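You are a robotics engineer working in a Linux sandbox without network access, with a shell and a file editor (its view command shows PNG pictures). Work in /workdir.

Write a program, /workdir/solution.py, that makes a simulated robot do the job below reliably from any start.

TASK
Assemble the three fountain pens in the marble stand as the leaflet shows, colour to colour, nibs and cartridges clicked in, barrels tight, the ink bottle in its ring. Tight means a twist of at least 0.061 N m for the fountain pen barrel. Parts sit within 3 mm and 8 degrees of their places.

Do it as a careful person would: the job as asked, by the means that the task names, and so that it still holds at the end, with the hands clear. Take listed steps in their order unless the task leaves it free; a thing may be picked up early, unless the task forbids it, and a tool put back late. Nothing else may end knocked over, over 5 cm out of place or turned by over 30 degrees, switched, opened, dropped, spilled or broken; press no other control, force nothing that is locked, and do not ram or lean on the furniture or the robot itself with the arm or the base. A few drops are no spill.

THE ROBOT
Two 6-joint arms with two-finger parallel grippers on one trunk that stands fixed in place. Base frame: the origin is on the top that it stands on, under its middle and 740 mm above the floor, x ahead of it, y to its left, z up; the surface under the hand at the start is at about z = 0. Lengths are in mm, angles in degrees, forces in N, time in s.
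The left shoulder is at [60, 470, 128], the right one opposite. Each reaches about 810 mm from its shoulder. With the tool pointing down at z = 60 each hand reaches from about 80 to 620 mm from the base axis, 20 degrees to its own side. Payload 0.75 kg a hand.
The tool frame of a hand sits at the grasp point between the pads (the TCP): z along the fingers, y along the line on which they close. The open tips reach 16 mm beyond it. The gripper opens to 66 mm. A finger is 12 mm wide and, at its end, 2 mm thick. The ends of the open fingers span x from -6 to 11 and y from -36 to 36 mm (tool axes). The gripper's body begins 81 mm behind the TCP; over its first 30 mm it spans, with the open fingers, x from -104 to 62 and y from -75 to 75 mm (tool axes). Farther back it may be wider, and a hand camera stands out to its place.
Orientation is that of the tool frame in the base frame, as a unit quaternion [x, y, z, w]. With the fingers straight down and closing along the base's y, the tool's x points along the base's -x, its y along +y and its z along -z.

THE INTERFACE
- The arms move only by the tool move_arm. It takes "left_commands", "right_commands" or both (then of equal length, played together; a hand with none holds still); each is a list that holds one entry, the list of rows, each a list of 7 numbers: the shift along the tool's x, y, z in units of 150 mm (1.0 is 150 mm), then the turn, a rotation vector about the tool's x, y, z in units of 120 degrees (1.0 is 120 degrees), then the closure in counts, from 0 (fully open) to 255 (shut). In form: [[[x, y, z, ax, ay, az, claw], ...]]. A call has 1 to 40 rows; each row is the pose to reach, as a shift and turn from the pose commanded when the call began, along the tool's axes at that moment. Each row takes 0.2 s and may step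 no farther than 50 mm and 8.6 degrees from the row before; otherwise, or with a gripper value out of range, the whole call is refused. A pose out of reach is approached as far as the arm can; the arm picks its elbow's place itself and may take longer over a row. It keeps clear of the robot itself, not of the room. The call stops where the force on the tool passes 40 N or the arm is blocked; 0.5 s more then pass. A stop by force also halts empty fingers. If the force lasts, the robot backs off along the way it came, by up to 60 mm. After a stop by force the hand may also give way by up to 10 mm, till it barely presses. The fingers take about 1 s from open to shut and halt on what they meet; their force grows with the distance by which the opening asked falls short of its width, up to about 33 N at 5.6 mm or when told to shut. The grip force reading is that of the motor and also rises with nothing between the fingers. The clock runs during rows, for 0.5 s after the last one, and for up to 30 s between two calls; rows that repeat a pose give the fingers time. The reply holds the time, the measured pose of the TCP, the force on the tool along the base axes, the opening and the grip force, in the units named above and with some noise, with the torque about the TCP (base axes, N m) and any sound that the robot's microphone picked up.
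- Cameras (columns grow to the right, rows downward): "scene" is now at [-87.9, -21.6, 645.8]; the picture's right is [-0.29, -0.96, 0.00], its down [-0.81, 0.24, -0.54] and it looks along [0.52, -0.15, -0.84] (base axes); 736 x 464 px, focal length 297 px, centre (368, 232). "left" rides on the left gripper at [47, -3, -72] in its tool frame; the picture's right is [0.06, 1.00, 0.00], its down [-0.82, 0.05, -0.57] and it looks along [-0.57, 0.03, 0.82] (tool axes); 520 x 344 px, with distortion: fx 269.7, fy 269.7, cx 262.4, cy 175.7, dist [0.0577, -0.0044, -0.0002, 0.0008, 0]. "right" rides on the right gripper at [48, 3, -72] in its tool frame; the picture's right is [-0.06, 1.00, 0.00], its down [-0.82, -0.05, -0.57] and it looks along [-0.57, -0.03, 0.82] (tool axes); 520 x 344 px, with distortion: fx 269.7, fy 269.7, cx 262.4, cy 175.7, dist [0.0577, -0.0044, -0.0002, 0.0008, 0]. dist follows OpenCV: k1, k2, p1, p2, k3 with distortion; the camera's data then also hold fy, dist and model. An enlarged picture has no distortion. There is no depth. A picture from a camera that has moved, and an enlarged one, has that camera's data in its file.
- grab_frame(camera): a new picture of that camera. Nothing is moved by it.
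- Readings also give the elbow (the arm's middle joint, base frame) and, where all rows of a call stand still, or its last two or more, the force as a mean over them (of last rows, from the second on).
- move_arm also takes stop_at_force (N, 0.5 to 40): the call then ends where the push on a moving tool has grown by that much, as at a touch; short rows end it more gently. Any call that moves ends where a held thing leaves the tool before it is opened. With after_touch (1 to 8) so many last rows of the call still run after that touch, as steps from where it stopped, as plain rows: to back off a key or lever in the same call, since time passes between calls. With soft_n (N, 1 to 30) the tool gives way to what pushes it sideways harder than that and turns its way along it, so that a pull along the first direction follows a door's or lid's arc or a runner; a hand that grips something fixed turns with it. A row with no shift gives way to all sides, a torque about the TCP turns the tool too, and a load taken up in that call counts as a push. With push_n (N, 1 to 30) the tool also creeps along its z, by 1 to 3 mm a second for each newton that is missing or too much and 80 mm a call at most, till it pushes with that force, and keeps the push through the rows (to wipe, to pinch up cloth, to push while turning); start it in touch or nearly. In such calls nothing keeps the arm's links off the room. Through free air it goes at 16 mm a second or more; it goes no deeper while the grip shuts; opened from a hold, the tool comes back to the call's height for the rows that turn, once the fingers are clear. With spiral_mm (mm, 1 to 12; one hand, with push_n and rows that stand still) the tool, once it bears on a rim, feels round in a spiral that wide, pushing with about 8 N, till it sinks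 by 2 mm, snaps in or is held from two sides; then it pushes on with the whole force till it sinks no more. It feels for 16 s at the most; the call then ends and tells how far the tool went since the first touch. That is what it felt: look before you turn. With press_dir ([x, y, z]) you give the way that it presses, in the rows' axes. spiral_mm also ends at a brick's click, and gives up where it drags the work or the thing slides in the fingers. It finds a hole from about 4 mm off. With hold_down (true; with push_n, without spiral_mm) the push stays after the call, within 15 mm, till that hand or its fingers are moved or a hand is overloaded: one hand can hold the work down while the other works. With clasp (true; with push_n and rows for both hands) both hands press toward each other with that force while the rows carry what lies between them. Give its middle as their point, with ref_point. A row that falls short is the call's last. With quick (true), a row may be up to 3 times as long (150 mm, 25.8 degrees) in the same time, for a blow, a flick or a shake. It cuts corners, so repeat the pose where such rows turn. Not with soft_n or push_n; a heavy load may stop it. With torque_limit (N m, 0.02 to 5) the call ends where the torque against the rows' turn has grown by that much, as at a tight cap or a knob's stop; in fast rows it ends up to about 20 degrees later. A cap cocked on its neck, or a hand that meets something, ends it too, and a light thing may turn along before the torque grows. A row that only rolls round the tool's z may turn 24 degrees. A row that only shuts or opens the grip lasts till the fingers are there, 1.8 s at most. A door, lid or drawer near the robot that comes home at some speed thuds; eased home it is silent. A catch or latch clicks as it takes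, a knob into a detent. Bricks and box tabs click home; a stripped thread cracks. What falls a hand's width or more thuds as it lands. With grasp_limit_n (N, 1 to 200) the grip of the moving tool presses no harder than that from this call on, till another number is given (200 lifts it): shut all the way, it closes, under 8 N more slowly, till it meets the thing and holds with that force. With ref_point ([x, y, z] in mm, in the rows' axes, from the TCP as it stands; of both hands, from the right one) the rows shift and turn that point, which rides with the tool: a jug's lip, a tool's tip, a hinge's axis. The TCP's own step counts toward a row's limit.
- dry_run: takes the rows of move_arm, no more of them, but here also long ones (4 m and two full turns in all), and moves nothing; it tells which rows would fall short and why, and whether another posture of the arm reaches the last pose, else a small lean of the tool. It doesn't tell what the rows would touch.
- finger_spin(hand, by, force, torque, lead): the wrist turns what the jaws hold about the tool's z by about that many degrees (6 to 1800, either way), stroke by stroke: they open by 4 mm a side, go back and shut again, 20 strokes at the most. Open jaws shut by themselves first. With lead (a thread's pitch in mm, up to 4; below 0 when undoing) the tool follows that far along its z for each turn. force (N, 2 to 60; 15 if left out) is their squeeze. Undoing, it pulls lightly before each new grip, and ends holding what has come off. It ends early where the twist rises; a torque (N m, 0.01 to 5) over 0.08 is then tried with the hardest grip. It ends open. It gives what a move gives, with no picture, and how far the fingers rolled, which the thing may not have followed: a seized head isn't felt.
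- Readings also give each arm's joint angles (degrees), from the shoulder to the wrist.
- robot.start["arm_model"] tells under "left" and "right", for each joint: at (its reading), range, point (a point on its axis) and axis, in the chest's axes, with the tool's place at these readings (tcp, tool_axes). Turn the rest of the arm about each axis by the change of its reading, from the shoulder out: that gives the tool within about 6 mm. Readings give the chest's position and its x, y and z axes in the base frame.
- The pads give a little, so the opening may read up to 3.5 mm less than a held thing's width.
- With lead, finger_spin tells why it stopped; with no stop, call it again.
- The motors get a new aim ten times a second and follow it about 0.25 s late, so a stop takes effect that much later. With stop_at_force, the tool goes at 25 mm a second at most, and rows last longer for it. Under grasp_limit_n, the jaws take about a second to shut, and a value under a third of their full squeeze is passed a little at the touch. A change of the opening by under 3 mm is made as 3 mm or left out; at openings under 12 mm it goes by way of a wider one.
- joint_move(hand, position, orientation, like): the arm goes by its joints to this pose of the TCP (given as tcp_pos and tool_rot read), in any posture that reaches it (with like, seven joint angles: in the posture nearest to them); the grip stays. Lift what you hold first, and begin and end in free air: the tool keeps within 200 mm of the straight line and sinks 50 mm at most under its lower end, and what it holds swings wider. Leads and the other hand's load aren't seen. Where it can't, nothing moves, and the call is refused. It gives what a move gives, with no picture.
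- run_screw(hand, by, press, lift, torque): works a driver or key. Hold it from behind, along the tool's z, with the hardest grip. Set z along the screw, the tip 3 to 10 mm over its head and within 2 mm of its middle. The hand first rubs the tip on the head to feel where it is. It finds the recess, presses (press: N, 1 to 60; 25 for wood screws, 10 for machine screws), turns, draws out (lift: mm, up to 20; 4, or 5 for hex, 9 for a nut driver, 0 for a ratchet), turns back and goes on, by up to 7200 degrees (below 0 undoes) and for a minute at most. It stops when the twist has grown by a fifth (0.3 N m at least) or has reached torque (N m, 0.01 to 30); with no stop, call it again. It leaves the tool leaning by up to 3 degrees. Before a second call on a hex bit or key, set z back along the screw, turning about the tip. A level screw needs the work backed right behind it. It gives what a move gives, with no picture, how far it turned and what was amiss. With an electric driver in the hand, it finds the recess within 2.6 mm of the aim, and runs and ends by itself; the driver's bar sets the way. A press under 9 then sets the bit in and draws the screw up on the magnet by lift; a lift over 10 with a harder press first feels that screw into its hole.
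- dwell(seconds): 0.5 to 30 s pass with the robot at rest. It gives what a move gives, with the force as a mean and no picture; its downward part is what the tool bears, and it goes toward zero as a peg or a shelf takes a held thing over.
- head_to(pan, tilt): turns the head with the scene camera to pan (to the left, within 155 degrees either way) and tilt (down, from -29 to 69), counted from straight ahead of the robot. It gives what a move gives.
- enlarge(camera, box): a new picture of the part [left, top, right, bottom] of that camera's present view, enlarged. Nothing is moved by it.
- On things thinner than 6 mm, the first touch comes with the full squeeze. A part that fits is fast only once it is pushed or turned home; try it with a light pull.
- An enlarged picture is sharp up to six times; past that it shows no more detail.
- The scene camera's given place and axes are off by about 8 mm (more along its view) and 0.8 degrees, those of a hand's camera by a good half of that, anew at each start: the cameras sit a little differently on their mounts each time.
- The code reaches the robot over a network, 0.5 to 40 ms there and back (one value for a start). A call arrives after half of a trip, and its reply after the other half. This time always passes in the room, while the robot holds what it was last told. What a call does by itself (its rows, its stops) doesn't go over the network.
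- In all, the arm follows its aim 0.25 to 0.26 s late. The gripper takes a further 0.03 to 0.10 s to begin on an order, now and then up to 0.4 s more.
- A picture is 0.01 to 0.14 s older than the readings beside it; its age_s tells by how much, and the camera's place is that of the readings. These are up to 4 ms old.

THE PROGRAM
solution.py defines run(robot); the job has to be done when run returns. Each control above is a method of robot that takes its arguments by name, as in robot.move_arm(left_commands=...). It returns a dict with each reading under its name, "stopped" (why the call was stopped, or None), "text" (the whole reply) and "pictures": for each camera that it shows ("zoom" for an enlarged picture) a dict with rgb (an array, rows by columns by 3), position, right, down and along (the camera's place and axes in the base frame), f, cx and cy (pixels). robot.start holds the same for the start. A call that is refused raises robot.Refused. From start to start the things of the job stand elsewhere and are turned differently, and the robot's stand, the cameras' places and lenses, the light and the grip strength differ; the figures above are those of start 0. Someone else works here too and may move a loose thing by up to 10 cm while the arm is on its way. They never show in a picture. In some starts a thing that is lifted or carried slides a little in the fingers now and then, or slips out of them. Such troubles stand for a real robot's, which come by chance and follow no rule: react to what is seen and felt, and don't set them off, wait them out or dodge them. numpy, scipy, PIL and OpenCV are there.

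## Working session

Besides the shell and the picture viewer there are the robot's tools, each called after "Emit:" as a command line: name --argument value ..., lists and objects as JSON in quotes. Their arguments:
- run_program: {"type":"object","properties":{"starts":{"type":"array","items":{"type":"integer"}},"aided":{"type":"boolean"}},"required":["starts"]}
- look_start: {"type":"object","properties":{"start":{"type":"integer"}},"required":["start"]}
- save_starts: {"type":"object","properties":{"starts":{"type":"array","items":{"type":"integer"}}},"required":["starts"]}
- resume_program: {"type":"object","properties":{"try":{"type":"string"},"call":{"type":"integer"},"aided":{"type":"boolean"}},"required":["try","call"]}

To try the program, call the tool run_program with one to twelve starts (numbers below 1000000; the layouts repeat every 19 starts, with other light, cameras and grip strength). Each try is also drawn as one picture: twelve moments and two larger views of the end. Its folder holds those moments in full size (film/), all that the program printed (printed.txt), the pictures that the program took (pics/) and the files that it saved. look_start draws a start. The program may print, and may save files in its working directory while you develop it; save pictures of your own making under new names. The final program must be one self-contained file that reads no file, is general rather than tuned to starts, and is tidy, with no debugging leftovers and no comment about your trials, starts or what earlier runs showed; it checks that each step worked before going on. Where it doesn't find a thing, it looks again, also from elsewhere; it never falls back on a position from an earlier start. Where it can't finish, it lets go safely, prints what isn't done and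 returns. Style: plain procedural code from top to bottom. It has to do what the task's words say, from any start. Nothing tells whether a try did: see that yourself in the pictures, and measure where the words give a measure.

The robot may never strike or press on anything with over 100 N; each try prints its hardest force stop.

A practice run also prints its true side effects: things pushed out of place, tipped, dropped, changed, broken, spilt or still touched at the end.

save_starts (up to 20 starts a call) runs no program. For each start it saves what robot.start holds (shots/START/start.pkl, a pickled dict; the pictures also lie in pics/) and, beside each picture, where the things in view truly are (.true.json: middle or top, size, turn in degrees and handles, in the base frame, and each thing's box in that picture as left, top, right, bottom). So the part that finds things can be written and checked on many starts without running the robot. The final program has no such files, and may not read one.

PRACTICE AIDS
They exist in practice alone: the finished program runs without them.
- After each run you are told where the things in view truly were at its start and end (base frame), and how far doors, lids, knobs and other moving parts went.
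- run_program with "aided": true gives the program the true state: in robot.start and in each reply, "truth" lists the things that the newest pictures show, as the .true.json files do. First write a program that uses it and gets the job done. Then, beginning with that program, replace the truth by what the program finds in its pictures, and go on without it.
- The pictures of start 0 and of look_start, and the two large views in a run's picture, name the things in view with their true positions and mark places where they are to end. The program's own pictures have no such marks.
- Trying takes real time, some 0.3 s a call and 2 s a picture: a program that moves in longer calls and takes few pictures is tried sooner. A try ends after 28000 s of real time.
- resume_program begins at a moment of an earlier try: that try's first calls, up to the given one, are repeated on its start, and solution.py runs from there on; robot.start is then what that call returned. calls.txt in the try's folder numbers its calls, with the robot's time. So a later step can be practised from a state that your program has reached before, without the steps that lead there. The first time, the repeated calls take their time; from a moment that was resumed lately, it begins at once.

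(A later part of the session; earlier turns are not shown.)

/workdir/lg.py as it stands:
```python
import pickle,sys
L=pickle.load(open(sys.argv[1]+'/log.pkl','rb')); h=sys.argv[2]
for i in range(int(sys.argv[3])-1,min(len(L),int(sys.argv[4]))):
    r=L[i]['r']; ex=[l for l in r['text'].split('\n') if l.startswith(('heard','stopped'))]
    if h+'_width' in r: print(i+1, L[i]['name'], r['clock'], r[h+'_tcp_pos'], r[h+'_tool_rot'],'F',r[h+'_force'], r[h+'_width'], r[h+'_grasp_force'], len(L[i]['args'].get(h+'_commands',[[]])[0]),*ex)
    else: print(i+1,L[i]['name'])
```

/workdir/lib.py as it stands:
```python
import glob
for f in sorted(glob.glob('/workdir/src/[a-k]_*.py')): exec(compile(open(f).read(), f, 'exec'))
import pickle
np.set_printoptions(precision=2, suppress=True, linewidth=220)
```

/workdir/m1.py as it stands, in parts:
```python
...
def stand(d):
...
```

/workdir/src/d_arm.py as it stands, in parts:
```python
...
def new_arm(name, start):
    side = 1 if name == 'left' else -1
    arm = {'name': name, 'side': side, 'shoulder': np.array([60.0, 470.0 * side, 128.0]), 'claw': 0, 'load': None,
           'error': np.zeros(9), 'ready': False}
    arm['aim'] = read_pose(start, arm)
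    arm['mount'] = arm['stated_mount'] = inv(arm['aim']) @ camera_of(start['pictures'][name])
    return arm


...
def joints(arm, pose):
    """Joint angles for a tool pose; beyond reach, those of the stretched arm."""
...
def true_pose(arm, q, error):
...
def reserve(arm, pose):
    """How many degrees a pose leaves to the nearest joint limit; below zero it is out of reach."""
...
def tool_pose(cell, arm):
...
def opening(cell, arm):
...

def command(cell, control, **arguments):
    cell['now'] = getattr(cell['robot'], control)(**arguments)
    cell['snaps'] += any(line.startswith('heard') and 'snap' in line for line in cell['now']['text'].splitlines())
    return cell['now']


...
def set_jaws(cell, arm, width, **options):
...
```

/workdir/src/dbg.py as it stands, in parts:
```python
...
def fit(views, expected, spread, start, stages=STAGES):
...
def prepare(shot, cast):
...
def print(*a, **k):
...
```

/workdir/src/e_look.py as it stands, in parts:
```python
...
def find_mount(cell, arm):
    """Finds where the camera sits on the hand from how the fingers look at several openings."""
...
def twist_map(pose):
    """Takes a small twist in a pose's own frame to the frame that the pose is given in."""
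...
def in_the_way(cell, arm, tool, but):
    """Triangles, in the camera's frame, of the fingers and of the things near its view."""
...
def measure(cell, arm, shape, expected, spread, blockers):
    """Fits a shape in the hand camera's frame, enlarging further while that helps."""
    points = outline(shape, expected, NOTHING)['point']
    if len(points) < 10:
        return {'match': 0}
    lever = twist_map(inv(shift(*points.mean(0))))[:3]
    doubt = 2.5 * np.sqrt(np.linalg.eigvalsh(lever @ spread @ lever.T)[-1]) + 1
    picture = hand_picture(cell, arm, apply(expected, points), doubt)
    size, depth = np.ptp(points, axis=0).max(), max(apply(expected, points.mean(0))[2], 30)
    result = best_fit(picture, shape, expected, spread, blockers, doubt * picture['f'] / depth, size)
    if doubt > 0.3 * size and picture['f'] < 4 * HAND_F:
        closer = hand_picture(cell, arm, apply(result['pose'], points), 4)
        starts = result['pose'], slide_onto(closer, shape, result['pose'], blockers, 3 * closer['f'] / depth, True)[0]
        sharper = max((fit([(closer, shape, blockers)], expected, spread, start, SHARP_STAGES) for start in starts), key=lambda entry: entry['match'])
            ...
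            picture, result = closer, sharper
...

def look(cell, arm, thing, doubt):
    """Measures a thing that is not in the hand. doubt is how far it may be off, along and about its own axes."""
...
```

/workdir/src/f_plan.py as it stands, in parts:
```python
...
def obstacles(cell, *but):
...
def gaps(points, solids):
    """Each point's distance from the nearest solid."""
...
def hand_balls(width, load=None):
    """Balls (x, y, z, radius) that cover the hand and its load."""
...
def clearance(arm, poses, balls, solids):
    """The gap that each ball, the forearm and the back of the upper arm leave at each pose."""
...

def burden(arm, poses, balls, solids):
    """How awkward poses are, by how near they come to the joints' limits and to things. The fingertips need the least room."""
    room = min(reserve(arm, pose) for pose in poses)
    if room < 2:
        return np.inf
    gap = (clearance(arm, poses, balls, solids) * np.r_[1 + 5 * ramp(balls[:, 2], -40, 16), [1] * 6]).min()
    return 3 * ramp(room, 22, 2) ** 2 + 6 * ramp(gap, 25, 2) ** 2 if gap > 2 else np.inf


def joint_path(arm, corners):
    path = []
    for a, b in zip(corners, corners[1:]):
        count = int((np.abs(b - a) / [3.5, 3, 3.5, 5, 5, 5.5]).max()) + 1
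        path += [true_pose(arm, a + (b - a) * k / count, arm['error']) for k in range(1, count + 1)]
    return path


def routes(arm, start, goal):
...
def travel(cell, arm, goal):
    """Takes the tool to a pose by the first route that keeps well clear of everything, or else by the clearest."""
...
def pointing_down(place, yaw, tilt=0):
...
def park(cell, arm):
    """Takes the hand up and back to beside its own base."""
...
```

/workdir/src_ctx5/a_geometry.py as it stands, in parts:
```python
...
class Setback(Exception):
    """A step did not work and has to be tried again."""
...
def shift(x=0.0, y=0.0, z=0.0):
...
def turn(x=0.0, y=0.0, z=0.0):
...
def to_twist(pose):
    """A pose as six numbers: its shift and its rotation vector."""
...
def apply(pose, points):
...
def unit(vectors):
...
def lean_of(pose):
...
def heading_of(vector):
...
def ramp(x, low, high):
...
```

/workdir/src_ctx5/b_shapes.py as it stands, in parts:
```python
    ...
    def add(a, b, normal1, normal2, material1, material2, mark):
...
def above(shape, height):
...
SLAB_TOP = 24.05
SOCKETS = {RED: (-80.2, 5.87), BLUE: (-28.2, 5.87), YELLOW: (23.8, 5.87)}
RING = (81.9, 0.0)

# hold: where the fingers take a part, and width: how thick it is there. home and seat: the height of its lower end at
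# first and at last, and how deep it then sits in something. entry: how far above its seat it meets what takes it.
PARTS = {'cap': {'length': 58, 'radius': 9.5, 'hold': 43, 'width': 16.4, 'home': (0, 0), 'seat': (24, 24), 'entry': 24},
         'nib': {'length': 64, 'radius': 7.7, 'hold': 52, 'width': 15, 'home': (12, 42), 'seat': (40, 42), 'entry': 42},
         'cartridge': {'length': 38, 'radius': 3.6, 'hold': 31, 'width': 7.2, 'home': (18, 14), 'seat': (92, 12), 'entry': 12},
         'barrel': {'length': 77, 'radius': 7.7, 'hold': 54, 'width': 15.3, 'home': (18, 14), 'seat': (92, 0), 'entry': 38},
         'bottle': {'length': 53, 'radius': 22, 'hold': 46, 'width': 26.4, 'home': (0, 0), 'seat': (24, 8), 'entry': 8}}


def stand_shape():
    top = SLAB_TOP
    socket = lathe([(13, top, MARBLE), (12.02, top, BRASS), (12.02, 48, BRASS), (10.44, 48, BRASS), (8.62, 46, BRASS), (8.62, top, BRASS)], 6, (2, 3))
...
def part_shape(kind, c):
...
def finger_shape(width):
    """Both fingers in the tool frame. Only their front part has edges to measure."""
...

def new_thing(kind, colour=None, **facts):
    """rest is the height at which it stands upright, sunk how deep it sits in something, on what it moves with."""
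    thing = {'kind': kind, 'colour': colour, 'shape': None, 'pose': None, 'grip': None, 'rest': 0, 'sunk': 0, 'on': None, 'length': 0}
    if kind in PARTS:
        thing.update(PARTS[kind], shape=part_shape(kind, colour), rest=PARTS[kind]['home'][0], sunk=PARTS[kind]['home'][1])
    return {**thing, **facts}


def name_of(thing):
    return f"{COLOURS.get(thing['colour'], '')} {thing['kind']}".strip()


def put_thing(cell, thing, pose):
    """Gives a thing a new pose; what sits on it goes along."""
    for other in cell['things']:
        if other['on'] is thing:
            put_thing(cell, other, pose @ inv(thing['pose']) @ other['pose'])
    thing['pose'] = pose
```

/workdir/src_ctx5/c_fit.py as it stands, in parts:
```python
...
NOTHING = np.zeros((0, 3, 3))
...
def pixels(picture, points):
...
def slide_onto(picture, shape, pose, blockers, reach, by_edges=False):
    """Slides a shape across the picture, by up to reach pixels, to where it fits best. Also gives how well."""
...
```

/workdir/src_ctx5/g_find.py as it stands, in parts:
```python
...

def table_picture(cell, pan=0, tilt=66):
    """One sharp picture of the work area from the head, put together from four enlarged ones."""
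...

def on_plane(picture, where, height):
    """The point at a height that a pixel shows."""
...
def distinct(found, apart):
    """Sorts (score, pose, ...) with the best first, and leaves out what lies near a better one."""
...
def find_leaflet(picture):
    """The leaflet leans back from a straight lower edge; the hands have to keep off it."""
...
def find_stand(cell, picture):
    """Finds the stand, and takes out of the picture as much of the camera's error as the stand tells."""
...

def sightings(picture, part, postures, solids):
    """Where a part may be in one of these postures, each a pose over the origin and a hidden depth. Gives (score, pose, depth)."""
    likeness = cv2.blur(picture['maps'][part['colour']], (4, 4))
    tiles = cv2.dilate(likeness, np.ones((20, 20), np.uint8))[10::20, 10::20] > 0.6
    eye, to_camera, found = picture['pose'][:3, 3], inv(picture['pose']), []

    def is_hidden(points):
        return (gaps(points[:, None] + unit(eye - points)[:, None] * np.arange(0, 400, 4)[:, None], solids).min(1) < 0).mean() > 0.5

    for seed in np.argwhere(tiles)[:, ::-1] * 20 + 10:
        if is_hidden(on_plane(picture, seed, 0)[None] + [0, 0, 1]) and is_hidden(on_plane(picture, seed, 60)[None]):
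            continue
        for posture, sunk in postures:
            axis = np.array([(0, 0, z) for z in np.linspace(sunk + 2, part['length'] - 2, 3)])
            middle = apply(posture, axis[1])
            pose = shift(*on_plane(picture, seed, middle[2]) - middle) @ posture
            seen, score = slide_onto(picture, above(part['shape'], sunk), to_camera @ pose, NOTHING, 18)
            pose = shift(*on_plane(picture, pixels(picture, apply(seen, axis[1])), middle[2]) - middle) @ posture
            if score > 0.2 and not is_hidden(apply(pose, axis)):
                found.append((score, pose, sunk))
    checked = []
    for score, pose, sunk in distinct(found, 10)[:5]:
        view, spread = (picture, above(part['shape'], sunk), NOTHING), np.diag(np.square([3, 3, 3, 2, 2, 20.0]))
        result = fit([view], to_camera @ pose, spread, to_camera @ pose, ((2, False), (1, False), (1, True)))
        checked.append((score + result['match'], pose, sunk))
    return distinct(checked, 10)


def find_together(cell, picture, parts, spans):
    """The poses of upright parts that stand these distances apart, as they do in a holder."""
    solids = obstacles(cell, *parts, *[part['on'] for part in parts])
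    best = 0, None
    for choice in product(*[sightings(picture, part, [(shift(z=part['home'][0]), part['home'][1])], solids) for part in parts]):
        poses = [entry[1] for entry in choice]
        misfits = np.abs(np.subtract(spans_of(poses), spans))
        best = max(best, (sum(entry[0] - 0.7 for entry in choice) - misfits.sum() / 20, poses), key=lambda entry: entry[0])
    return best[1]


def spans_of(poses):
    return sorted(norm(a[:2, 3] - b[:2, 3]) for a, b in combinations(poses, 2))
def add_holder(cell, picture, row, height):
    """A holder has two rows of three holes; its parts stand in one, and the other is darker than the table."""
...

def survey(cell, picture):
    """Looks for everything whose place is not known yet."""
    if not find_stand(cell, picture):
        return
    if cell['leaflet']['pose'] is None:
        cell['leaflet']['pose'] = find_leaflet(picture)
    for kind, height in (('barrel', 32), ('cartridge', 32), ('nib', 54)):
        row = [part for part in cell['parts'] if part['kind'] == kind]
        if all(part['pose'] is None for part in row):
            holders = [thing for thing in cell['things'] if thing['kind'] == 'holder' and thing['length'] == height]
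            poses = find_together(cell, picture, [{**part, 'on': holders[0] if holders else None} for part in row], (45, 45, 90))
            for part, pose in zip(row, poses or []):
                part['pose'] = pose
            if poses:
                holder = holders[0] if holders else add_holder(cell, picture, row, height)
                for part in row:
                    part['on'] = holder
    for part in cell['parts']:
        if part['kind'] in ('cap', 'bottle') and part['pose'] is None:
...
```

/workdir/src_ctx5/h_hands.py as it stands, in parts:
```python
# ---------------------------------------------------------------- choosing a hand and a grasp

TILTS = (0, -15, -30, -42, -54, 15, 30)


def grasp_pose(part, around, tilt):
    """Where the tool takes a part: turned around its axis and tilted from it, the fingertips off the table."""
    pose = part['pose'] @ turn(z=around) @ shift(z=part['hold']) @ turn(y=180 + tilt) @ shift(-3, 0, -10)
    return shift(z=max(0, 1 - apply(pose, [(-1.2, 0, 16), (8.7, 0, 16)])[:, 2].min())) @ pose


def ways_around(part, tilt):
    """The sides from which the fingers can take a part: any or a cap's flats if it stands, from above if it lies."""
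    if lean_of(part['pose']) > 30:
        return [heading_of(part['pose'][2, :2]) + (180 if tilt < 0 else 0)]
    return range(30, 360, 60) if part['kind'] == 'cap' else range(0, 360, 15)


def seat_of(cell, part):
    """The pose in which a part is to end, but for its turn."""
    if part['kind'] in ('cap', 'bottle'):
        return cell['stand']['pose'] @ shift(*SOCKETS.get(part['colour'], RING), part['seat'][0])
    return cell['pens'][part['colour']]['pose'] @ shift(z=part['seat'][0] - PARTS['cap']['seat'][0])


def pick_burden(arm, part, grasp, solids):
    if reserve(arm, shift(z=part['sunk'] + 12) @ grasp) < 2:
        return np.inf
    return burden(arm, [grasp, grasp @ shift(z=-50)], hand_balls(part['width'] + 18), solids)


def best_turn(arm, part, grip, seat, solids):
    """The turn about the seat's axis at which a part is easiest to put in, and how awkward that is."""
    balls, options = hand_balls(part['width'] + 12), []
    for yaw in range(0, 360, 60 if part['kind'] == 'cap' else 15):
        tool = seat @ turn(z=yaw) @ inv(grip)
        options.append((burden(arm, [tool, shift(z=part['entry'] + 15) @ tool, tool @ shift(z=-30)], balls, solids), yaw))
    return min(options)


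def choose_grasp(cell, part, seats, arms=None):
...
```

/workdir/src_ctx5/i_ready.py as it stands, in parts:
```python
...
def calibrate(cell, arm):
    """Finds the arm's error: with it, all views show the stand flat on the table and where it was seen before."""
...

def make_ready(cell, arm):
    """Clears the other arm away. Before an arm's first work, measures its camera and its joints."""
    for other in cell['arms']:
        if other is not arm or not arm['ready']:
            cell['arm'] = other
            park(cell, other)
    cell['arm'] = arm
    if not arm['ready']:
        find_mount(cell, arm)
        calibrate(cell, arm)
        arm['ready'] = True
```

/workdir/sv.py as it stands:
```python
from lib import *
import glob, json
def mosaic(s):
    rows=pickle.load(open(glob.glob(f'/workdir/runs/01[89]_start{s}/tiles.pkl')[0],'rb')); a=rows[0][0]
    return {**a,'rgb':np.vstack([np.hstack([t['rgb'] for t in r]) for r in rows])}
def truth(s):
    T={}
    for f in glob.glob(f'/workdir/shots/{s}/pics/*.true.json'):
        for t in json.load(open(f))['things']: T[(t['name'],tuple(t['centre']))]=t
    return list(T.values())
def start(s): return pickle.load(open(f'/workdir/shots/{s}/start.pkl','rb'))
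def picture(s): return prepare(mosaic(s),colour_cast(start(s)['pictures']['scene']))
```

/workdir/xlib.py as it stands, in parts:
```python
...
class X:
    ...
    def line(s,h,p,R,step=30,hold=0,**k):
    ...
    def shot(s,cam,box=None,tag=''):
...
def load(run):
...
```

```bash
cd /workdir; grep -h -H PRINT runs/02[3-7]_*/trace.txt | cut -c1-170; python3 - <<'E'
import glob,re,numpy as np
for f in sorted(glob.glob('runs/02[57]_*/trace.txt')):
    out=[]
    for l in open(f):
        m=re.search(r'look #(\d+) (.*) m([\d.]+) moved \[(.*?)\]',l)
        if m:
            v=np.array(m.group(4).split(),float)
            if np.linalg.norm(v[:2])>9 and m.group(2)!='stand': out.append('%s#%s %s'%(m.group(2),m.group(1),v[:2]))
        m=re.search(r'load #(\d+) m([\d.]+) tip moved \[(.*?)\] turn \[(.*?)\]',l)
        if m:
            v=np.array(m.group(3).split(),float); t=np.array(m.group(4).split(),float)
            if np.linalg.norm(v)>3.5: out.append('LOAD#%s %s %s'%(m.group(1),v,t))
    print(f[5:16],*out)
E
```

```text
runs/023_start1/trace.txt:[520] PRINT blue barrel: it stuck 11 mm above its seat
runs/023_start14/trace.txt:[475] PRINT red barrel: the right arm stopped: stopped in row 16 (right hand): the held thing left the tool; the commanded pose is now the meas
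runs/023_start14/trace.txt:[487] PRINT red barrel: something is in the way of the fingers
runs/023_start14/trace.txt:[499] PRINT red barrel: something is in the way of the fingers
runs/023_start14/trace.txt:[511] PRINT red barrel: something is in the way of the fingers
runs/023_start14/trace.txt:[523] PRINT red barrel: something is in the way of the fingers
runs/023_start14/trace.txt:[523] PRINT not done red barrel
runs/023_start9/trace.txt:[358] PRINT blue cartridge: it stuck 12 mm above its seat
runs/023_start9/trace.txt:[446] PRINT red barrel: it stuck 10 mm above its seat
runs/023_start9/trace.txt:[468] PRINT red barrel: it stuck 10 mm above its seat
runs/023_start9/trace.txt:[482] PRINT red barrel: it stuck 35 mm above its seat
runs/023_start9/trace.txt:[504] PRINT red barrel: it stuck 9 mm above its seat
runs/023_start9/trace.txt:[519] PRINT red barrel: it stuck 35 mm above its seat
runs/023_start9/trace.txt:[519] PRINT not done red barrel
runs/024_start9/trace.txt:[304] PRINT blue barrel: it did not come tight
runs/024_start9/trace.txt:[444] PRINT bottle: the right arm stopped: stopped in row 7 (right hand): the held thing left the tool; the commanded pose is now the measured o
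runs/024_start9/trace.txt:[450] PRINT on.py", line 1459, in g
runs/025_start11/trace.txt:[166] PRINT red nib: the red nib is not where it was
runs/025_start11/trace.txt:[758] PRINT yellow barrel: it did not come tight
runs/025_start11/trace.txt:[783] PRINT yellow barrel: it did not come tight
runs/025_start11/trace.txt:[814] PRINT bottle: the bottle is not where it was
runs/025_start5/trace.txt:[227] PRINT blue nib: the blue cap is not where it was
runs/025_start5/trace.txt:[757] PRINT bottle: the stand is not where it was
runs/025_start5/trace.txt:[773] PRINT bottle: it does not sit in the fingers as it did
runs/025_start5/trace.txt:[781] PRINT bottle: it does not sit in the fingers as it did
runs/025_start5/trace.txt:[789] PRINT bottle: it does not sit in the fingers as it did
runs/025_start5/trace.txt:[797] PRINT bottle: it does not sit in the fingers as it did
runs/025_start5/trace.txt:[797] PRINT not done bottle
runs/025_start6/trace.txt:[811] PRINT bottle: the stand is not where it was
runs/025_start6/trace.txt:[826] PRINT bottle: it does not sit in the fingers as it did
runs/025_start6/trace.txt:[834] PRINT bottle: it does not sit in the fingers as it did
runs/025_start6/trace.txt:[842] PRINT bottle: it does not sit in the fingers as it did
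runs/025_start6/trace.txt:[850] PRINT bottle: it does not sit in the fingers as it did
runs/025_start6/trace.txt:[850] PRINT not done bottle
runs/027_start29/trace.txt:[614] PRINT blue barrel: the right arm stopped: stopped in row 5 (right hand): the held thing left the tool; the commanded pose is now the meas
025_start10
025_start11
025_start12 LOAD#32 [ 3.9 -0.  -0.6] [-0.  1.  0.]
025_start2/
025_start3/ LOAD#23 [-3.   0.1 -3. ] [-0.3  0.2  0.1] LOAD#84 [ 2.1 -0.4  4.5] [ 0.4 -2.  -0.2]
025_start4/
025_start5/
025_start6/
025_start7/ red cap#5 [-10.6   2.3]
025_start8/
027_start20
027_start21
027_start22
027_start23
027_start24
027_start25
027_start26
027_start27
027_start28
027_start29
027_start30
027_start31 blue cap#10 [-9.6  0.5]
```

```bash
cd /workdir; cat > mv.py <<'E'
from sv import *
import sys,re
for d in sys.argv[1:]:
    s=int(d.split('start')[1].strip('/'))%19; T0=truth(s); seen=set(); out=[]
    for f in sorted(glob.glob(d+'/m_*.pkl')):
        m=pickle.load(open(f,'rb')); T=m['truth']; T=T['things'] if isinstance(T,dict) else T
        for t in T or []:
            c=np.array(t['centre']); o=[u for u in T0 if u['name']==t['name']]
            if o and any(abs(u['centre'][2]-c[2])<1.5 for u in o):
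                e=min(norm(c-u['centre']) for u in o); key=(t['name'],tuple((c//8).astype(int)))
                if e>6 and key not in seen and not (t['name'].split()[-1] in('cartridge','block','nut','tray')) : seen.add(key); out.append('%s %s %.0f @%s'%(t['name'],c.round(),e,f[-7:-4]))
    print(d,*out)
E
python3 mv.py runs/025_start* runs/027_start* | cut -c1-300
```

```text
runs/025_start10
runs/025_start11 ink bottle [432. 126.  27.] 70 @089
runs/025_start12
runs/025_start2
runs/025_start3
runs/025_start4
runs/025_start5 marble pen stand [297. -11.  24.] 32 @081
runs/025_start6 marble pen stand [353.  11.  24.] 40 @091
runs/025_start7
runs/025_start8
runs/027_start20
runs/027_start21
runs/027_start22
runs/027_start23
runs/027_start24
runs/027_start25
runs/027_start26
runs/027_start27
runs/027_start28
runs/027_start29
runs/027_start30
runs/027_start31
```

```bash
cd /workdir; python3 - <<'E'
import pickle
m=pickle.load(open('runs/027_start20/m_030.pkl','rb')); T=m['truth']; T=T['things'] if isinstance(T,dict) else T
for t in T[:5]: print(t)
E
python3 lg.py runs/024_start9 right 436 446 | cut -c1-250; grep -A12 "=== bottle" runs/024_start9/trace.txt | cut -c1-170; cat src/x2.py
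```

```text
{'name': 'marble pen stand', 'centre': [294.0, -30.0, 24.0], 'size': [236.0, 84.0, 48.0], 'yaw': -89.0, 'tilt': 0, 'foot_top_z': [0.0, 48.0]}
{'name': 'fountain pen cap', 'centre': [298.0, 50.0, 53.0], 'size': [16.0, 19.0, 58.0], 'yaw': 151.0, 'tilt': 0, 'foot_top_z': [24.0, 82.0]}
{'name': 'fountain pen cap', 'centre': [299.0, -2.0, 53.0], 'size': [16.0, 19.0, 58.0], 'yaw': -149.0, 'tilt': 0, 'foot_top_z': [24.0, 82.0]}
{'name': 'fountain pen cap', 'centre': [300.0, -54.0, 53.0], 'size': [16.0, 19.0, 58.0], 'yaw': 31.0, 'tilt': 0, 'foot_top_z': [24.0, 82.0]}
{'name': 'ink bottle', 'centre': [430.0, -2.0, 27.0], 'size': [44.0, 44.0, 53.0], 'yaw': -28.0, 'tilt': 0, 'foot_top_z': [0.0, 53.0]}
436 move_arm 1604.4 [105.9, -64.1, 71.2] [-0.267, 0.92, 0.094, 0.271] F [-0.7, 1.1, 4.3] 44.8 0.0 4
437 move_arm 1605.6 [106.7, -63.2, 68.5] [-0.266, 0.92, 0.094, 0.271] F [-1.8, 0.7, 3.0] 44.8 0.0 3
438 move_arm 1606.7 [106.4, -62.6, 66.0] [-0.266, 0.92, 0.093, 0.271] F [-0.1, 1.0, 4.9] 44.8 0.1 3
439 move_arm 1608.0 [109.1, -61.8, 61.9] [-0.267, 0.92, 0.094, 0.271] F [-0.8, 0.5, 3.7] 44.8 0.1 4
440 move_arm 1609.3 [111.3, -60.2, 59.6] [-0.267, 0.92, 0.095, 0.271] F [-0.1, 1.7, 3.6] 44.8 0.1 3
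441 move_arm 1610.4 [112.1, -60.0, 58.6] [-0.269, 0.92, 0.096, 0.27] F [-1.1, 1.2, 3.8] 44.8 0.1 3
442 move_arm 1611.5 [112.0, -60.0, 57.7] [-0.269, 0.92, 0.096, 0.27] F [-2.1, 3.2, 5.8] 25.4 33.4 1
443 move_arm 1612.8 [112.6, -61.6, 67.1] [-0.268, 0.92, 0.094, 0.27] F [1.1, 0.6, -7.2] 25.4 32.7 4
444 move_arm 1617.2 [150.7, -31.6, 101.3] [-0.156, 0.943, 0.068, 0.287] F [0.6, 0.5, -1.1] 0.0 25.5 14 stopped in row 7 (right hand): the held thing left the tool; the commanded pose is now the measured one
445 move_arm 1617.9 [150.7, -31.6, 101.3] [-0.156, 0.943, 0.068, 0.287] F [-0.1, 2.3, -0.4] 0.0 25.7 1
446 move_arm 1619.1 [150.6, -31.7, 101.2] [-0.156, 0.943, 0.068, 0.286] F [0.1, 0.4, -0.3] 30.1 0.1 1
[427] assemble === bottle  t=1585 real 562
[427]   choose_grasp 2.2 right around 30 tilt -30
[431]   look #41 bottle m0.57 moved [-1.1 -1.5 -0. ] lean [-1.1 -0.2] yaw 0.0 est-true [ 1.6 -6.9 -0.5] tilt 0
[431]   choose_grasp 2.2 right around 30 tilt -30
[435]   look #42 bottle m0.61 moved [ 0.5 -0.1 -0.5] lean [-1.4 -0.4] yaw 0.1 est-true [ 2.3 -6.9 -1. ] tilt 0
[441]   creep left 0.8: 0.4,-0.2,-1 1.9,-0.0,-1 0.4,-0.1,1 -0.6,-0.9,1 -0.1,-0.4,-1
[442]   shut_on F [-2.1  3.2  5.8] w 25.4 g 33
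[444]    STOP: stopped in row 7 (right hand): the held thing left the tool; the commanded pose is now the measured one
[444] PRINT bottle: the right arm stopped: stopped in row 7 (right hand): the held thing left the tool; the commanded pose is now the measured one
[450] PRINT on.py", line 1459, in g
    r = f(*a, **k)
  File "solution.py", line 1366, in assemble
    find_again(cell, cell['missing'])
def _run(robot):
    cell = new_cell(robot); arm = cell['arms'][0]; park(cell, cell['arms'][1]); park(cell, arm)
    np.set_printoptions(formatter={'float': lambda v: '%5.2f' % v})
    def show(tag):
        P = read_pose(cell['now'], arm); say(tag, 'lead', joints(arm, arm['aim']) - joints(arm, P), 'cart', arm['aim'][:3, 3] - P[:3, 3])
    for place in ((250, 120, 190), (330, 0, 150)):
        goal = pointing_down(place, -50); travel(cell, arm, shift(z=30) @ goal); move(cell, arm, goal); show('arrive')
        for k in range(4): command(cell, 'dwell', seconds=1); show('dwell')
        for k in range(14): play(cell, arm, [arm['aim']]); show('row1')
        for k in range(5): play(cell, arm, [arm['aim']] * 15); show('row15')
        for k in range(3): command(cell, 'dwell', seconds=5); show('dwell5')
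        for k in range(14): play(cell, arm, [shift(z=-2) @ arm['aim']]); show('down2')
        for k in range(14): play(cell, arm, [shift(z=2) @ arm['aim']]); show('up2')
```

```bash
cd /workdir; cp -r src src_ctx6; python3 - <<'E'
def edit(p, *pairs):
    s=open(p).read()
    for a,b in pairs:
        if isinstance(a,tuple):
            i=s.index(a[0]); j=s.index(a[1],i) if a[1] else len(s); s=s[:i]+b+s[j:]
        else:
            assert s.count(a)==1,(p,a,s.count(a)); s=s.replace(a,b)
    open(p,'w').write(s)

edit('src/b_shapes.py',
(('# hold: where the fingers', 'def stand_shape'), '''# hold: where the fingers take a part, and width: how thick it is there. home and seat: the height of its lower end at
# first and at last, and how deep it then sits in something. entry: how far above its seat it meets what takes it.
PARTS = {'cap': {'length': 58, 'middle': 29, 'radius': 9.5, 'hold': 43, 'width': 16.4, 'home': (0, 0), 'seat': (24, 24), 'entry': 24},
         'nib': {'length': 64, 'middle': 46, 'radius': 7.7, 'hold': 52, 'width': 15, 'home': (12, 42), 'seat': (40, 42), 'entry': 42},
         'cartridge': {'length': 38, 'middle': 19, 'radius': 3.6, 'hold': 31, 'width': 7.2, 'home': (18, 14), 'seat': (92, 12), 'entry': 12},
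         'barrel': {'length': 77, 'middle': 39, 'radius': 7.7, 'hold': 54, 'width': 15.3, 'home': (18, 14), 'seat': (92, 0), 'entry': 38},
         'bottle': {'length': 53, 'middle': 30, 'radius': 22, 'hold': 46, 'width': 26.4, 'home': (0, 0), 'seat': (24, 8), 'entry': 8}}
CLICKING = ('nib', 'cartridge')


'''),
(('def new_thing', 'def name_of'), '''def new_thing(kind, colour=None, **facts):
    """sunk is how deep a thing sits in something, on what it moves with, fast whether it is to stay there, grip its pose
    in the hand that holds it, and sought where it was looked for in vain."""
    thing = {'kind': kind, 'colour': colour, 'shape': None, 'length': 0, 'seat': (0, 0), 'pose': None, 'sunk': 0, 'on': None,
             'fast': False, 'grip': None, 'sought': [], 'turned': 0}
    if kind in PARTS:
        thing.update(PARTS[kind], shape=part_shape(kind, colour), sunk=PARTS[kind]['home'][1])
    return {**thing, **facts}


def lies(part):
    return lean_of(part['pose']) > 30


'''),
('''    thing['pose'] = pose
''','''    thing['pose'] = pose


def seen_at(cell, thing, pose):
    """Gives a thing the pose in which it was seen; a holder that it stands in has moved with it."""
    if thing['on'] and thing['on']['kind'] == 'holder':
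        put_thing(cell, thing['on'], shift(*(pose - thing['pose'])[:2, 3]) @ thing['on']['pose'])
    put_thing(cell, thing, pose)


def target_of(cell, part):
    return cell['stand'] if part['kind'] in ('cap', 'bottle') else cell['pens'][part['colour']]


def seat_of(cell, part):
    """The pose in which a part is to end, but for its turn."""
    target = target_of(cell, part)
    place = SOCKETS.get(part['colour'], RING) if target is cell['stand'] else (0, 0)
    return target['pose'] @ shift(*place, part['seat'][0] - target['seat'][0])
'''))

edit('src/d_arm.py',
("""           'error': np.zeros(9), 'ready': False}""","""           'error': np.zeros(9), 'ready': False, 'tried': []}"""),
("""    cell['snaps'] += any(line.startswith('heard') and 'snap' in line for line in cell['now']['text'].splitlines())
""","""    if any(line.startswith('heard') and 'snap' in line for line in cell['now']['text'].splitlines()):
        for arm in cell['arms']:
            if arm['load'] and arm['load']['kind'] in CLICKING:
                arm['load']['fast'] = True
"""),
("""def command(cell, control, **arguments):
""","""def command(cell, control, **arguments):
    \"\"\"Works a control and keeps its readings. A snap means that the part in the hand has clicked in.\"\"\"
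"""))

edit('src/e_look.py',
(('def look(', None), '''def support(result):
    """The length of outline that speaks for a fit, less the length that speaks against it."""
    return (2 * result['match'] - 1) * result['length']


def look(cell, arm, thing, doubt, guesses=()):
    """Measures a thing that is not in the hand. doubt is how far it may be off, along and about its own axes."""
    tool = tool_pose(cell, arm)
    shape, spread, blockers = above(thing['shape'], thing['sunk']), np.diag(np.square(doubt)), in_the_way(cell, arm, tool, thing)
    results = [measure(cell, arm, shape, inv(tool @ arm['mount']) @ pose, spread, blockers) for pose in (thing['pose'], *guesses)]
    result = max((result for result in results if result['match'] >= 0.45), key=support, default=None)
    if result is None:
        cell['missing'] = thing
        thing['sought'].append(thing['pose'])
        raise Setback(f'the {name_of(thing)} is not where it was')
    seen_at(cell, thing, true_pose(arm, result['joints'], arm['error']) @ arm['mount'] @ result['pose'])
    return result


def look_at_load(cell, arm):
    """Measures how the held part sits in the fingers, and searches farther where it has slid or swung."""
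    part, best = arm['load'], {'match': 0}
    blockers = apply(inv(arm['mount']), finger_shape(opening(cell, arm) - 1.5)['triangles'])
    lever, before = twist_map(inv(shift(z=-10) @ part['grip'])), part['grip']
    near, far = (2, 0.5, 2, 1.5, 4, 2), (5, 0.5, 7, 1.5, 10, 3)
    for good, doubt, swing in [(1, near, 0), (0.78, far, 0)] + [(0.6, far, swing) for swing in (20, -20, 40, -40, 60, -60)]:
        if best['match'] < good:
            expected = inv(arm['mount']) @ shift(z=10) @ turn(y=swing) @ shift(z=-10) @ before
            result = measure(cell, arm, part['shape'], expected, lever @ np.diag(np.square(doubt)) @ lever.T, blockers)
            best = max(best, result, key=lambda entry: entry['match'])
    if best['match'] < 0.45:
        raise Setback('it does not sit in the fingers as it did')
    part['grip'] = arm['mount'] @ best['pose']
    if lean_of(inv(before) @ part['grip']) > 10:
        raise Setback('it has swung in the fingers')


'''),
("""    if len(points) < 10:
        return {'match': 0}""","""    if len(points) < 10:
        return {'match': 0}"""))

edit('src/f_plan.py',
(('def burden', 'def joint_path'), '''def burden(arm, poses, balls, solids):
    """How awkward poses are, by how near they come to the joints' limits, to things, and to poses that were tried in vain.
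    The fingertips need the least room."""
    room = min(reserve(arm, pose) for pose in poses)
    if room < 2:
        return np.inf
    gap = (clearance(arm, poses, balls, solids) * np.r_[1 + 5 * ramp(balls[:, 2], -40, 16), [1] * 6]).min()
    again = sum(np.exp(-norm(to_twist(inv(tried) @ poses[0]) / [150, 150, 150, 40, 40, 40]) ** 2) for tried in arm['tried'])
    return 3 * ramp(room, 22, 2) ** 2 + 6 * ramp(gap, 25, 2) ** 2 + 2 * again if gap > 2 else np.inf


def is_hidden(points, eye, solids):
    """Whether most of the points lie in or behind solids, seen from an eye."""
    return (gaps(points[:, None] + unit(eye - points)[:, None] * np.arange(0, 400, 4)[:, None], solids).min(1) < 0).mean() > 0.5


'''))

edit('src/g_find.py',
(('def table_picture', 'def on_plane'), '''def wide_picture(cell, camera, focal_length):
    """One sharp picture of the middle of a camera's view, put together from four enlarged ones."""
    whole = cell['first_pictures'][camera]
    x, y = whole['cx'], whole['cy']
    height, width = np.array(whole['rgb'].shape[:2]) * min(whole['f'] / focal_length, 0.46)
    rows = [[cell['robot'].enlarge(camera=camera, box=[float(v) for v in (left, top, left + width, top + height)])['pictures']['zoom']
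             for left in (x - width, x)] for top in (y - height, y)]
    return prepare({**rows[0][0], 'rgb': np.vstack([np.hstack([shot['rgb'] for shot in row]) for row in rows])}, cell['cast'][camera])


'''),
(('def sightings', 'def spans_of'), '''def sightings(picture, part, postures, solids):
    """Where a part may be in one of these postures, as (score, pose, posture), the best first. A posture holds the part's
    pose over the origin, how deep it is sunk, and whether something known has to bear it."""
    likeness = cv2.blur(picture['maps'][part['colour']], (4, 4))
    tiles = cv2.dilate(likeness, np.ones((20, 20), np.uint8))[10::20, 10::20] > 0.6
    eye, to_camera, found = picture['pose'][:3, 3], inv(picture['pose']), []

    def under(pixel, pose, height):
        point = apply(pose, (0, 0, height))
        return shift(*on_plane(picture, pixel, point[2]) - point) @ pose

    for seed in np.argwhere(tiles)[:, ::-1] * 20 + 10:
        if all(is_hidden(on_plane(picture, seed, height)[None], eye, solids) for height in (1, 60)):
            continue
        for posture in postures:
            pose, sunk, borne = posture
            axis = np.array([(0, 0, z) for z in np.linspace(sunk + 2, part['length'] - 2, 3)])
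            pose = under(seed, pose, max(axis[1, 2], part['middle']))
            foot = np.r_[apply(pose, axis[1])[:2], apply(pose, axis[0])[2] - part['radius']]
            if borne and (gaps(foot, solids) > 8 or norm(foot[:2] - (250, 0)) > 650):
                continue
            seen, score = slide_onto(picture, above(part['shape'], sunk), to_camera @ pose, NOTHING, 18)
            pose = under(pixels(picture, apply(seen, axis[1])), pose, axis[1, 2])
            if score > 0.2 and not is_hidden(apply(pose, axis), eye, solids):
                found.append((score, pose, posture))
    checked = []
    for score, pose, posture in distinct(found, 10)[:5 if len(postures) == 1 else 16]:
        tipping = 2 + lean_of(pose) / 15
        view, spread = (picture, above(part['shape'], posture[1]), NOTHING), np.diag(np.square([3, 3, 3, tipping, tipping, 20]))
        result = fit([view], to_camera @ pose, spread, to_camera @ pose, ((2, False), (1, False), (1, True)))
        checked.append((score + result['match'], pose, posture))
    return distinct(checked, 10)


def at_home(part):
    return shift(z=part['home'][0]), part['home'][1], False


def find_together(cell, picture, parts, spans):
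    """The poses of upright parts that stand these distances apart, as they do in a holder."""
    best, solids = (0, None), obstacles(cell)
    for choice in product(*[sightings(picture, part, [at_home(part)], solids) for part in parts]):
        poses = [entry[1] for entry in choice]
        misfits = np.abs(np.subtract(spans_of(poses), spans))
        best = max(best, (sum(entry[0] - 0.7 for entry in choice) - misfits.sum() / 20, poses), key=lambda entry: entry[0])
    return best[1]


'''),
(('def survey', None), '''def survey(cell, picture):
    """Looks in a picture for the parts whose places are not known yet."""
    for kind, height in (('barrel', 32), ('cartridge', 32), ('nib', 54)):
        row = [part for part in cell['parts'] if part['kind'] == kind and part['pose'] is None]
        poses = len(row) == 3 and find_together(cell, picture, row, (45, 45, 90))
        if poses:
            for part, pose in zip(row, poses):
                part['pose'] = pose
            holders = [thing for thing in cell['things'] if thing['kind'] == 'holder' and thing['length'] == height]
            holder = holders[0] if holders else add_holder(cell, picture, row, height)
            for part in row:
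                part['on'] = holder
    for part in cell['parts']:
        if part['kind'] in ('cap', 'bottle') and part['pose'] is None:
            part['pose'] = (find_together(cell, picture, [part], ()) or [None])[0]


'''))

open('src/h_hands.py','w').write('''# ---------------------------------------------------------------- choosing a hand and a grasp

TILTS = (0, -15, -30, -42, 15, 30, -54, 54, -66, 66, -78, -90)
OUT_OF_REACH = 30


def grasp_pose(part, around, tilt):
    """Where the tool takes a part: turned around its axis and tilted from it, the fingertips no lower than what it lies on."""
    held = part['pose'] @ turn(z=around) @ shift(z=part['hold'])
    pose = held @ turn(y=180 + tilt) @ shift(-3, 0, -10)
    return shift(z=max(0, held[2, 3] - part['width'] / 2 - apply(pose, [(-1.2, 0, 16), (8.7, 0, 16)])[:, 2].min()) * lies(part)) @ pose


def ways_around(part, tilt):
    """The sides from which the fingers can take a part: any or a cap's flats if it stands, from above if it lies."""
    if lies(part):
        return [heading_of(part['pose'][2, :2]) + (180 if tilt < 0 else 0)]
    return range(30, 360, 60) if part['kind'] == 'cap' else range(0, 360, 15)


def lift_of(part):
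    """How far a part has to be lifted to come clear of what it stands in or on."""
    return 12 + max(part['sunk'], part['on']['pose'][2, 3] + part['on']['length'] - part['pose'][2, 3] if part['on'] else 0)


def pick_burden(arm, part, grasp, solids):
    if reserve(arm, shift(z=lift_of(part)) @ grasp) < 2:
        return np.inf
    return burden(arm, [shift(z=4 * lies(part)) @ grasp, grasp @ shift(z=-50)], hand_balls(part['width'] + 18), solids)


def best_turn(arm, part, grip, seat, solids):
    """The turn about the seat's axis at which a part is easiest to put in, and how awkward that is."""
    balls, options = hand_balls(part['width'] + 12), []
    for yaw in range(0, 360, 60 if part['kind'] == 'cap' else 15):
        tool = seat @ turn(z=yaw) @ inv(grip)
        options.append((burden(arm, [tool, shift(z=part['entry'] + 15) @ tool, tool @ shift(z=-30)], balls, solids), yaw))
    return min(options)


def choose_grasp(cell, part, arms, solids):
    """How awkward the easiest way to take a part and put it in is, and the hand, side and tilt for it.
    Where no grasp serves for both, it is the easiest way to take the part at all."""
    best = np.inf, None
    for tilt, arm in product(TILTS, arms):
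        cost = abs(tilt) / 15 + (tilt > 0) + 0.5 * (arm is not cell['arm'])
        if cost < best[0]:
            picking, around = min((pick_burden(arm, part, grasp_pose(part, around, tilt), solids), around) for around in ways_around(part, tilt))
            if cost + picking < best[0]:
                grip = inv(grasp_pose(part, around, tilt)) @ part['pose']
                total = cost + picking + min(best_turn(arm, part, grip, seat_of(cell, part), solids)[0], OUT_OF_REACH)
                best = min(best, (total, (arm, around, tilt)), key=lambda entry: entry[0])
    return best


''')

edit('src/i_ready.py',
(('def make_ready', None), '''def make_ready(cell, arm):
    """Clears the other arm away. Before an arm's first work, measures its camera and its joints."""
    for other in cell['arms']:
        if other is not arm or not arm['ready']:
            park(cell, other)
    cell['arm'] = arm
    if not arm['ready']:
        find_mount(cell, arm)
        calibrate(cell, arm)
        arm['ready'] = True


# ---------------------------------------------------------------- searching

def head_picture(cell, pan, tilt):
    """A picture of the table with the arms out of the way, or None if it does not show the stand."""
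    for arm in cell['arms']:
        park(cell, arm)
    command(cell, 'head_to', pan=pan, tilt=tilt)
    picture = wide_picture(cell, 'scene', 1000)
    if not find_stand(cell, picture):
        return None
    if cell['leaflet']['pose'] is None:
        cell['leaflet']['pose'] = find_leaflet(picture)
    return picture


def go_and_watch(cell, spot, distances, *but):
    """Takes a hand to where its camera has a free view of a spot, along the spot's z if that is level. Gives that hand, or None."""
    balls, solids, best = hand_balls(66), obstacles(cell, *but), (np.inf, None, None)
    for distance, arm, yaw, tilt in product(distances, cell['arms'], range(0, 360, 30), (15, 0, -15, -30)):
        pose = pointing_down(spot[:3, 3], yaw, tilt) @ shift(*-apply(arm['mount'], (0, 0, distance)))
        cost = distance / 50 + abs(tilt) / 30 + 2 * abs(turn(z=yaw)[:3, 1] @ spot[:3, 2]) + (arm is not cell['arm']) + 2 * (not arm['ready'])
        if cost < best[0]:
            cost += burden(arm, [pose], balls, solids)
            cost += 10 * (cost < best[0] and is_hidden(spot[None, :3, 3], apply(pose, arm['mount'][:3, 3]), solids))
            best = min(best, (cost, arm, pose), key=lambda entry: entry[0])
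    _, arm, pose = best
    if arm:
        make_ready(cell, arm)
        set_jaws(cell, arm, 66)
        travel(cell, arm, pose)
    return arm


def lookouts(cell, near=None):
    """Pictures of the table: from the head, then from the hands, beginning near a place, and from the head turned aside."""
    yield head_picture(cell, 0, 66)
    places = [np.array(place) for place in product((150, 370), (-300, -100, 100, 300))]
    if near is not None:
        places = [near] * 3 + sorted(places, key=lambda place: norm(place - near))
    for place in places if cell['stand']['pose'] is not None else []:
        arm = go_and_watch(cell, shift(*place, 60), (280,))
        if arm:
            arm['tried'].append(tool_pose(cell, arm))
            yield {**wide_picture(cell, arm['name'], 620), 'pose': tool_pose(cell, arm) @ arm['mount']}
    for pan in (-40, 40):
        yield head_picture(cell, pan, 56)


def find_everything(cell):
    for picture in filter(None, lookouts(cell)):
        survey(cell, picture)
        if all(part['pose'] is not None for part in cell['parts']):
            return


def examine(cell, part):
    """Measures a part that was seen from afar from close by, and finds out which way round it lies."""
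    middle = shift(z=part['middle'])
    arm = go_and_watch(cell, part['pose'] @ shift(z=part['hold']) @ inv(middle if lies(part) else shift()) if False else part['pose'] @ middle, (150, 210), part)
    if arm is None:
        part['sought'].append(part['pose'])
        raise Setback(f'no hand can get near the {name_of(part)}')
    if lies(part):
        look(cell, arm, part, (8, 7, 7, 10, 12, 5), [part['pose'] @ middle @ turn(y=180) @ inv(middle)])
    else:
        look(cell, arm, part, (8, 8, 6, 3, 3, 30 if part['kind'] == 'cap' else 1))


def find_part(cell, part):
    """Searches for a part that has been moved or has fallen: it may stand as it did, stand in its seat, or lie somewhere."""
    near = None if part['pose'] is None else apply(part['pose'], (0, 0, part['middle']))[:2]
    in_seat = shift(z=part['seat'][0]), part['seat'][1], True
    lying = [(shift(z=height + part['radius']) @ turn(z=yaw) @ turn(y=90), 0, True) for height in (0, SLAB_TOP, 32) for yaw in range(0, 360, 15)]
    best = 0.8, None, None
    for picture in filter(None, lookouts(cell, near)):
        for score, pose, posture in sightings(picture, part, [at_home(part), in_seat, *lying], obstacles(cell, part)):
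            score -= 0.3 * sum(norm(to_twist(inv(sought) @ pose)[:3]) < 12 for sought in part['sought'])
            score -= 0 if near is None else 0.3 * ramp(norm(pose[:2, 3] - near), 150, 500)
            best = max(best, (score, pose, posture), key=lambda entry: entry[0])
        if best[0] > 1.15:
            break
    _, pose, posture = best
    if pose is None:
        raise Setback(f'the {name_of(part)} is nowhere to be seen')
    if posture[2]:
        part['on'] = target_of(cell, part) if posture is in_seat else None
    part['sunk'] = posture[1]
    seen_at(cell, part, pose)
    examine(cell, part)


def find_again(cell, thing):
    """What is fast in the stand is found along with the stand."""
    if not thing['fast']:
        find_part(cell, thing)
    elif not any(head_picture(cell, pan, tilt) for pan, tilt in ((0, 66), (-30, 56), (30, 56))):
        raise Setback('the stand is nowhere to be seen')
    cell['missing'] = None


'''))
edit('src/i_ready.py',("part['pose'] @ shift(z=part['hold']) @ inv(middle if lies(part) else shift()) if False else part['pose'] @ middle","part['pose'] @ middle"))
E
```

```text
(no output)
```

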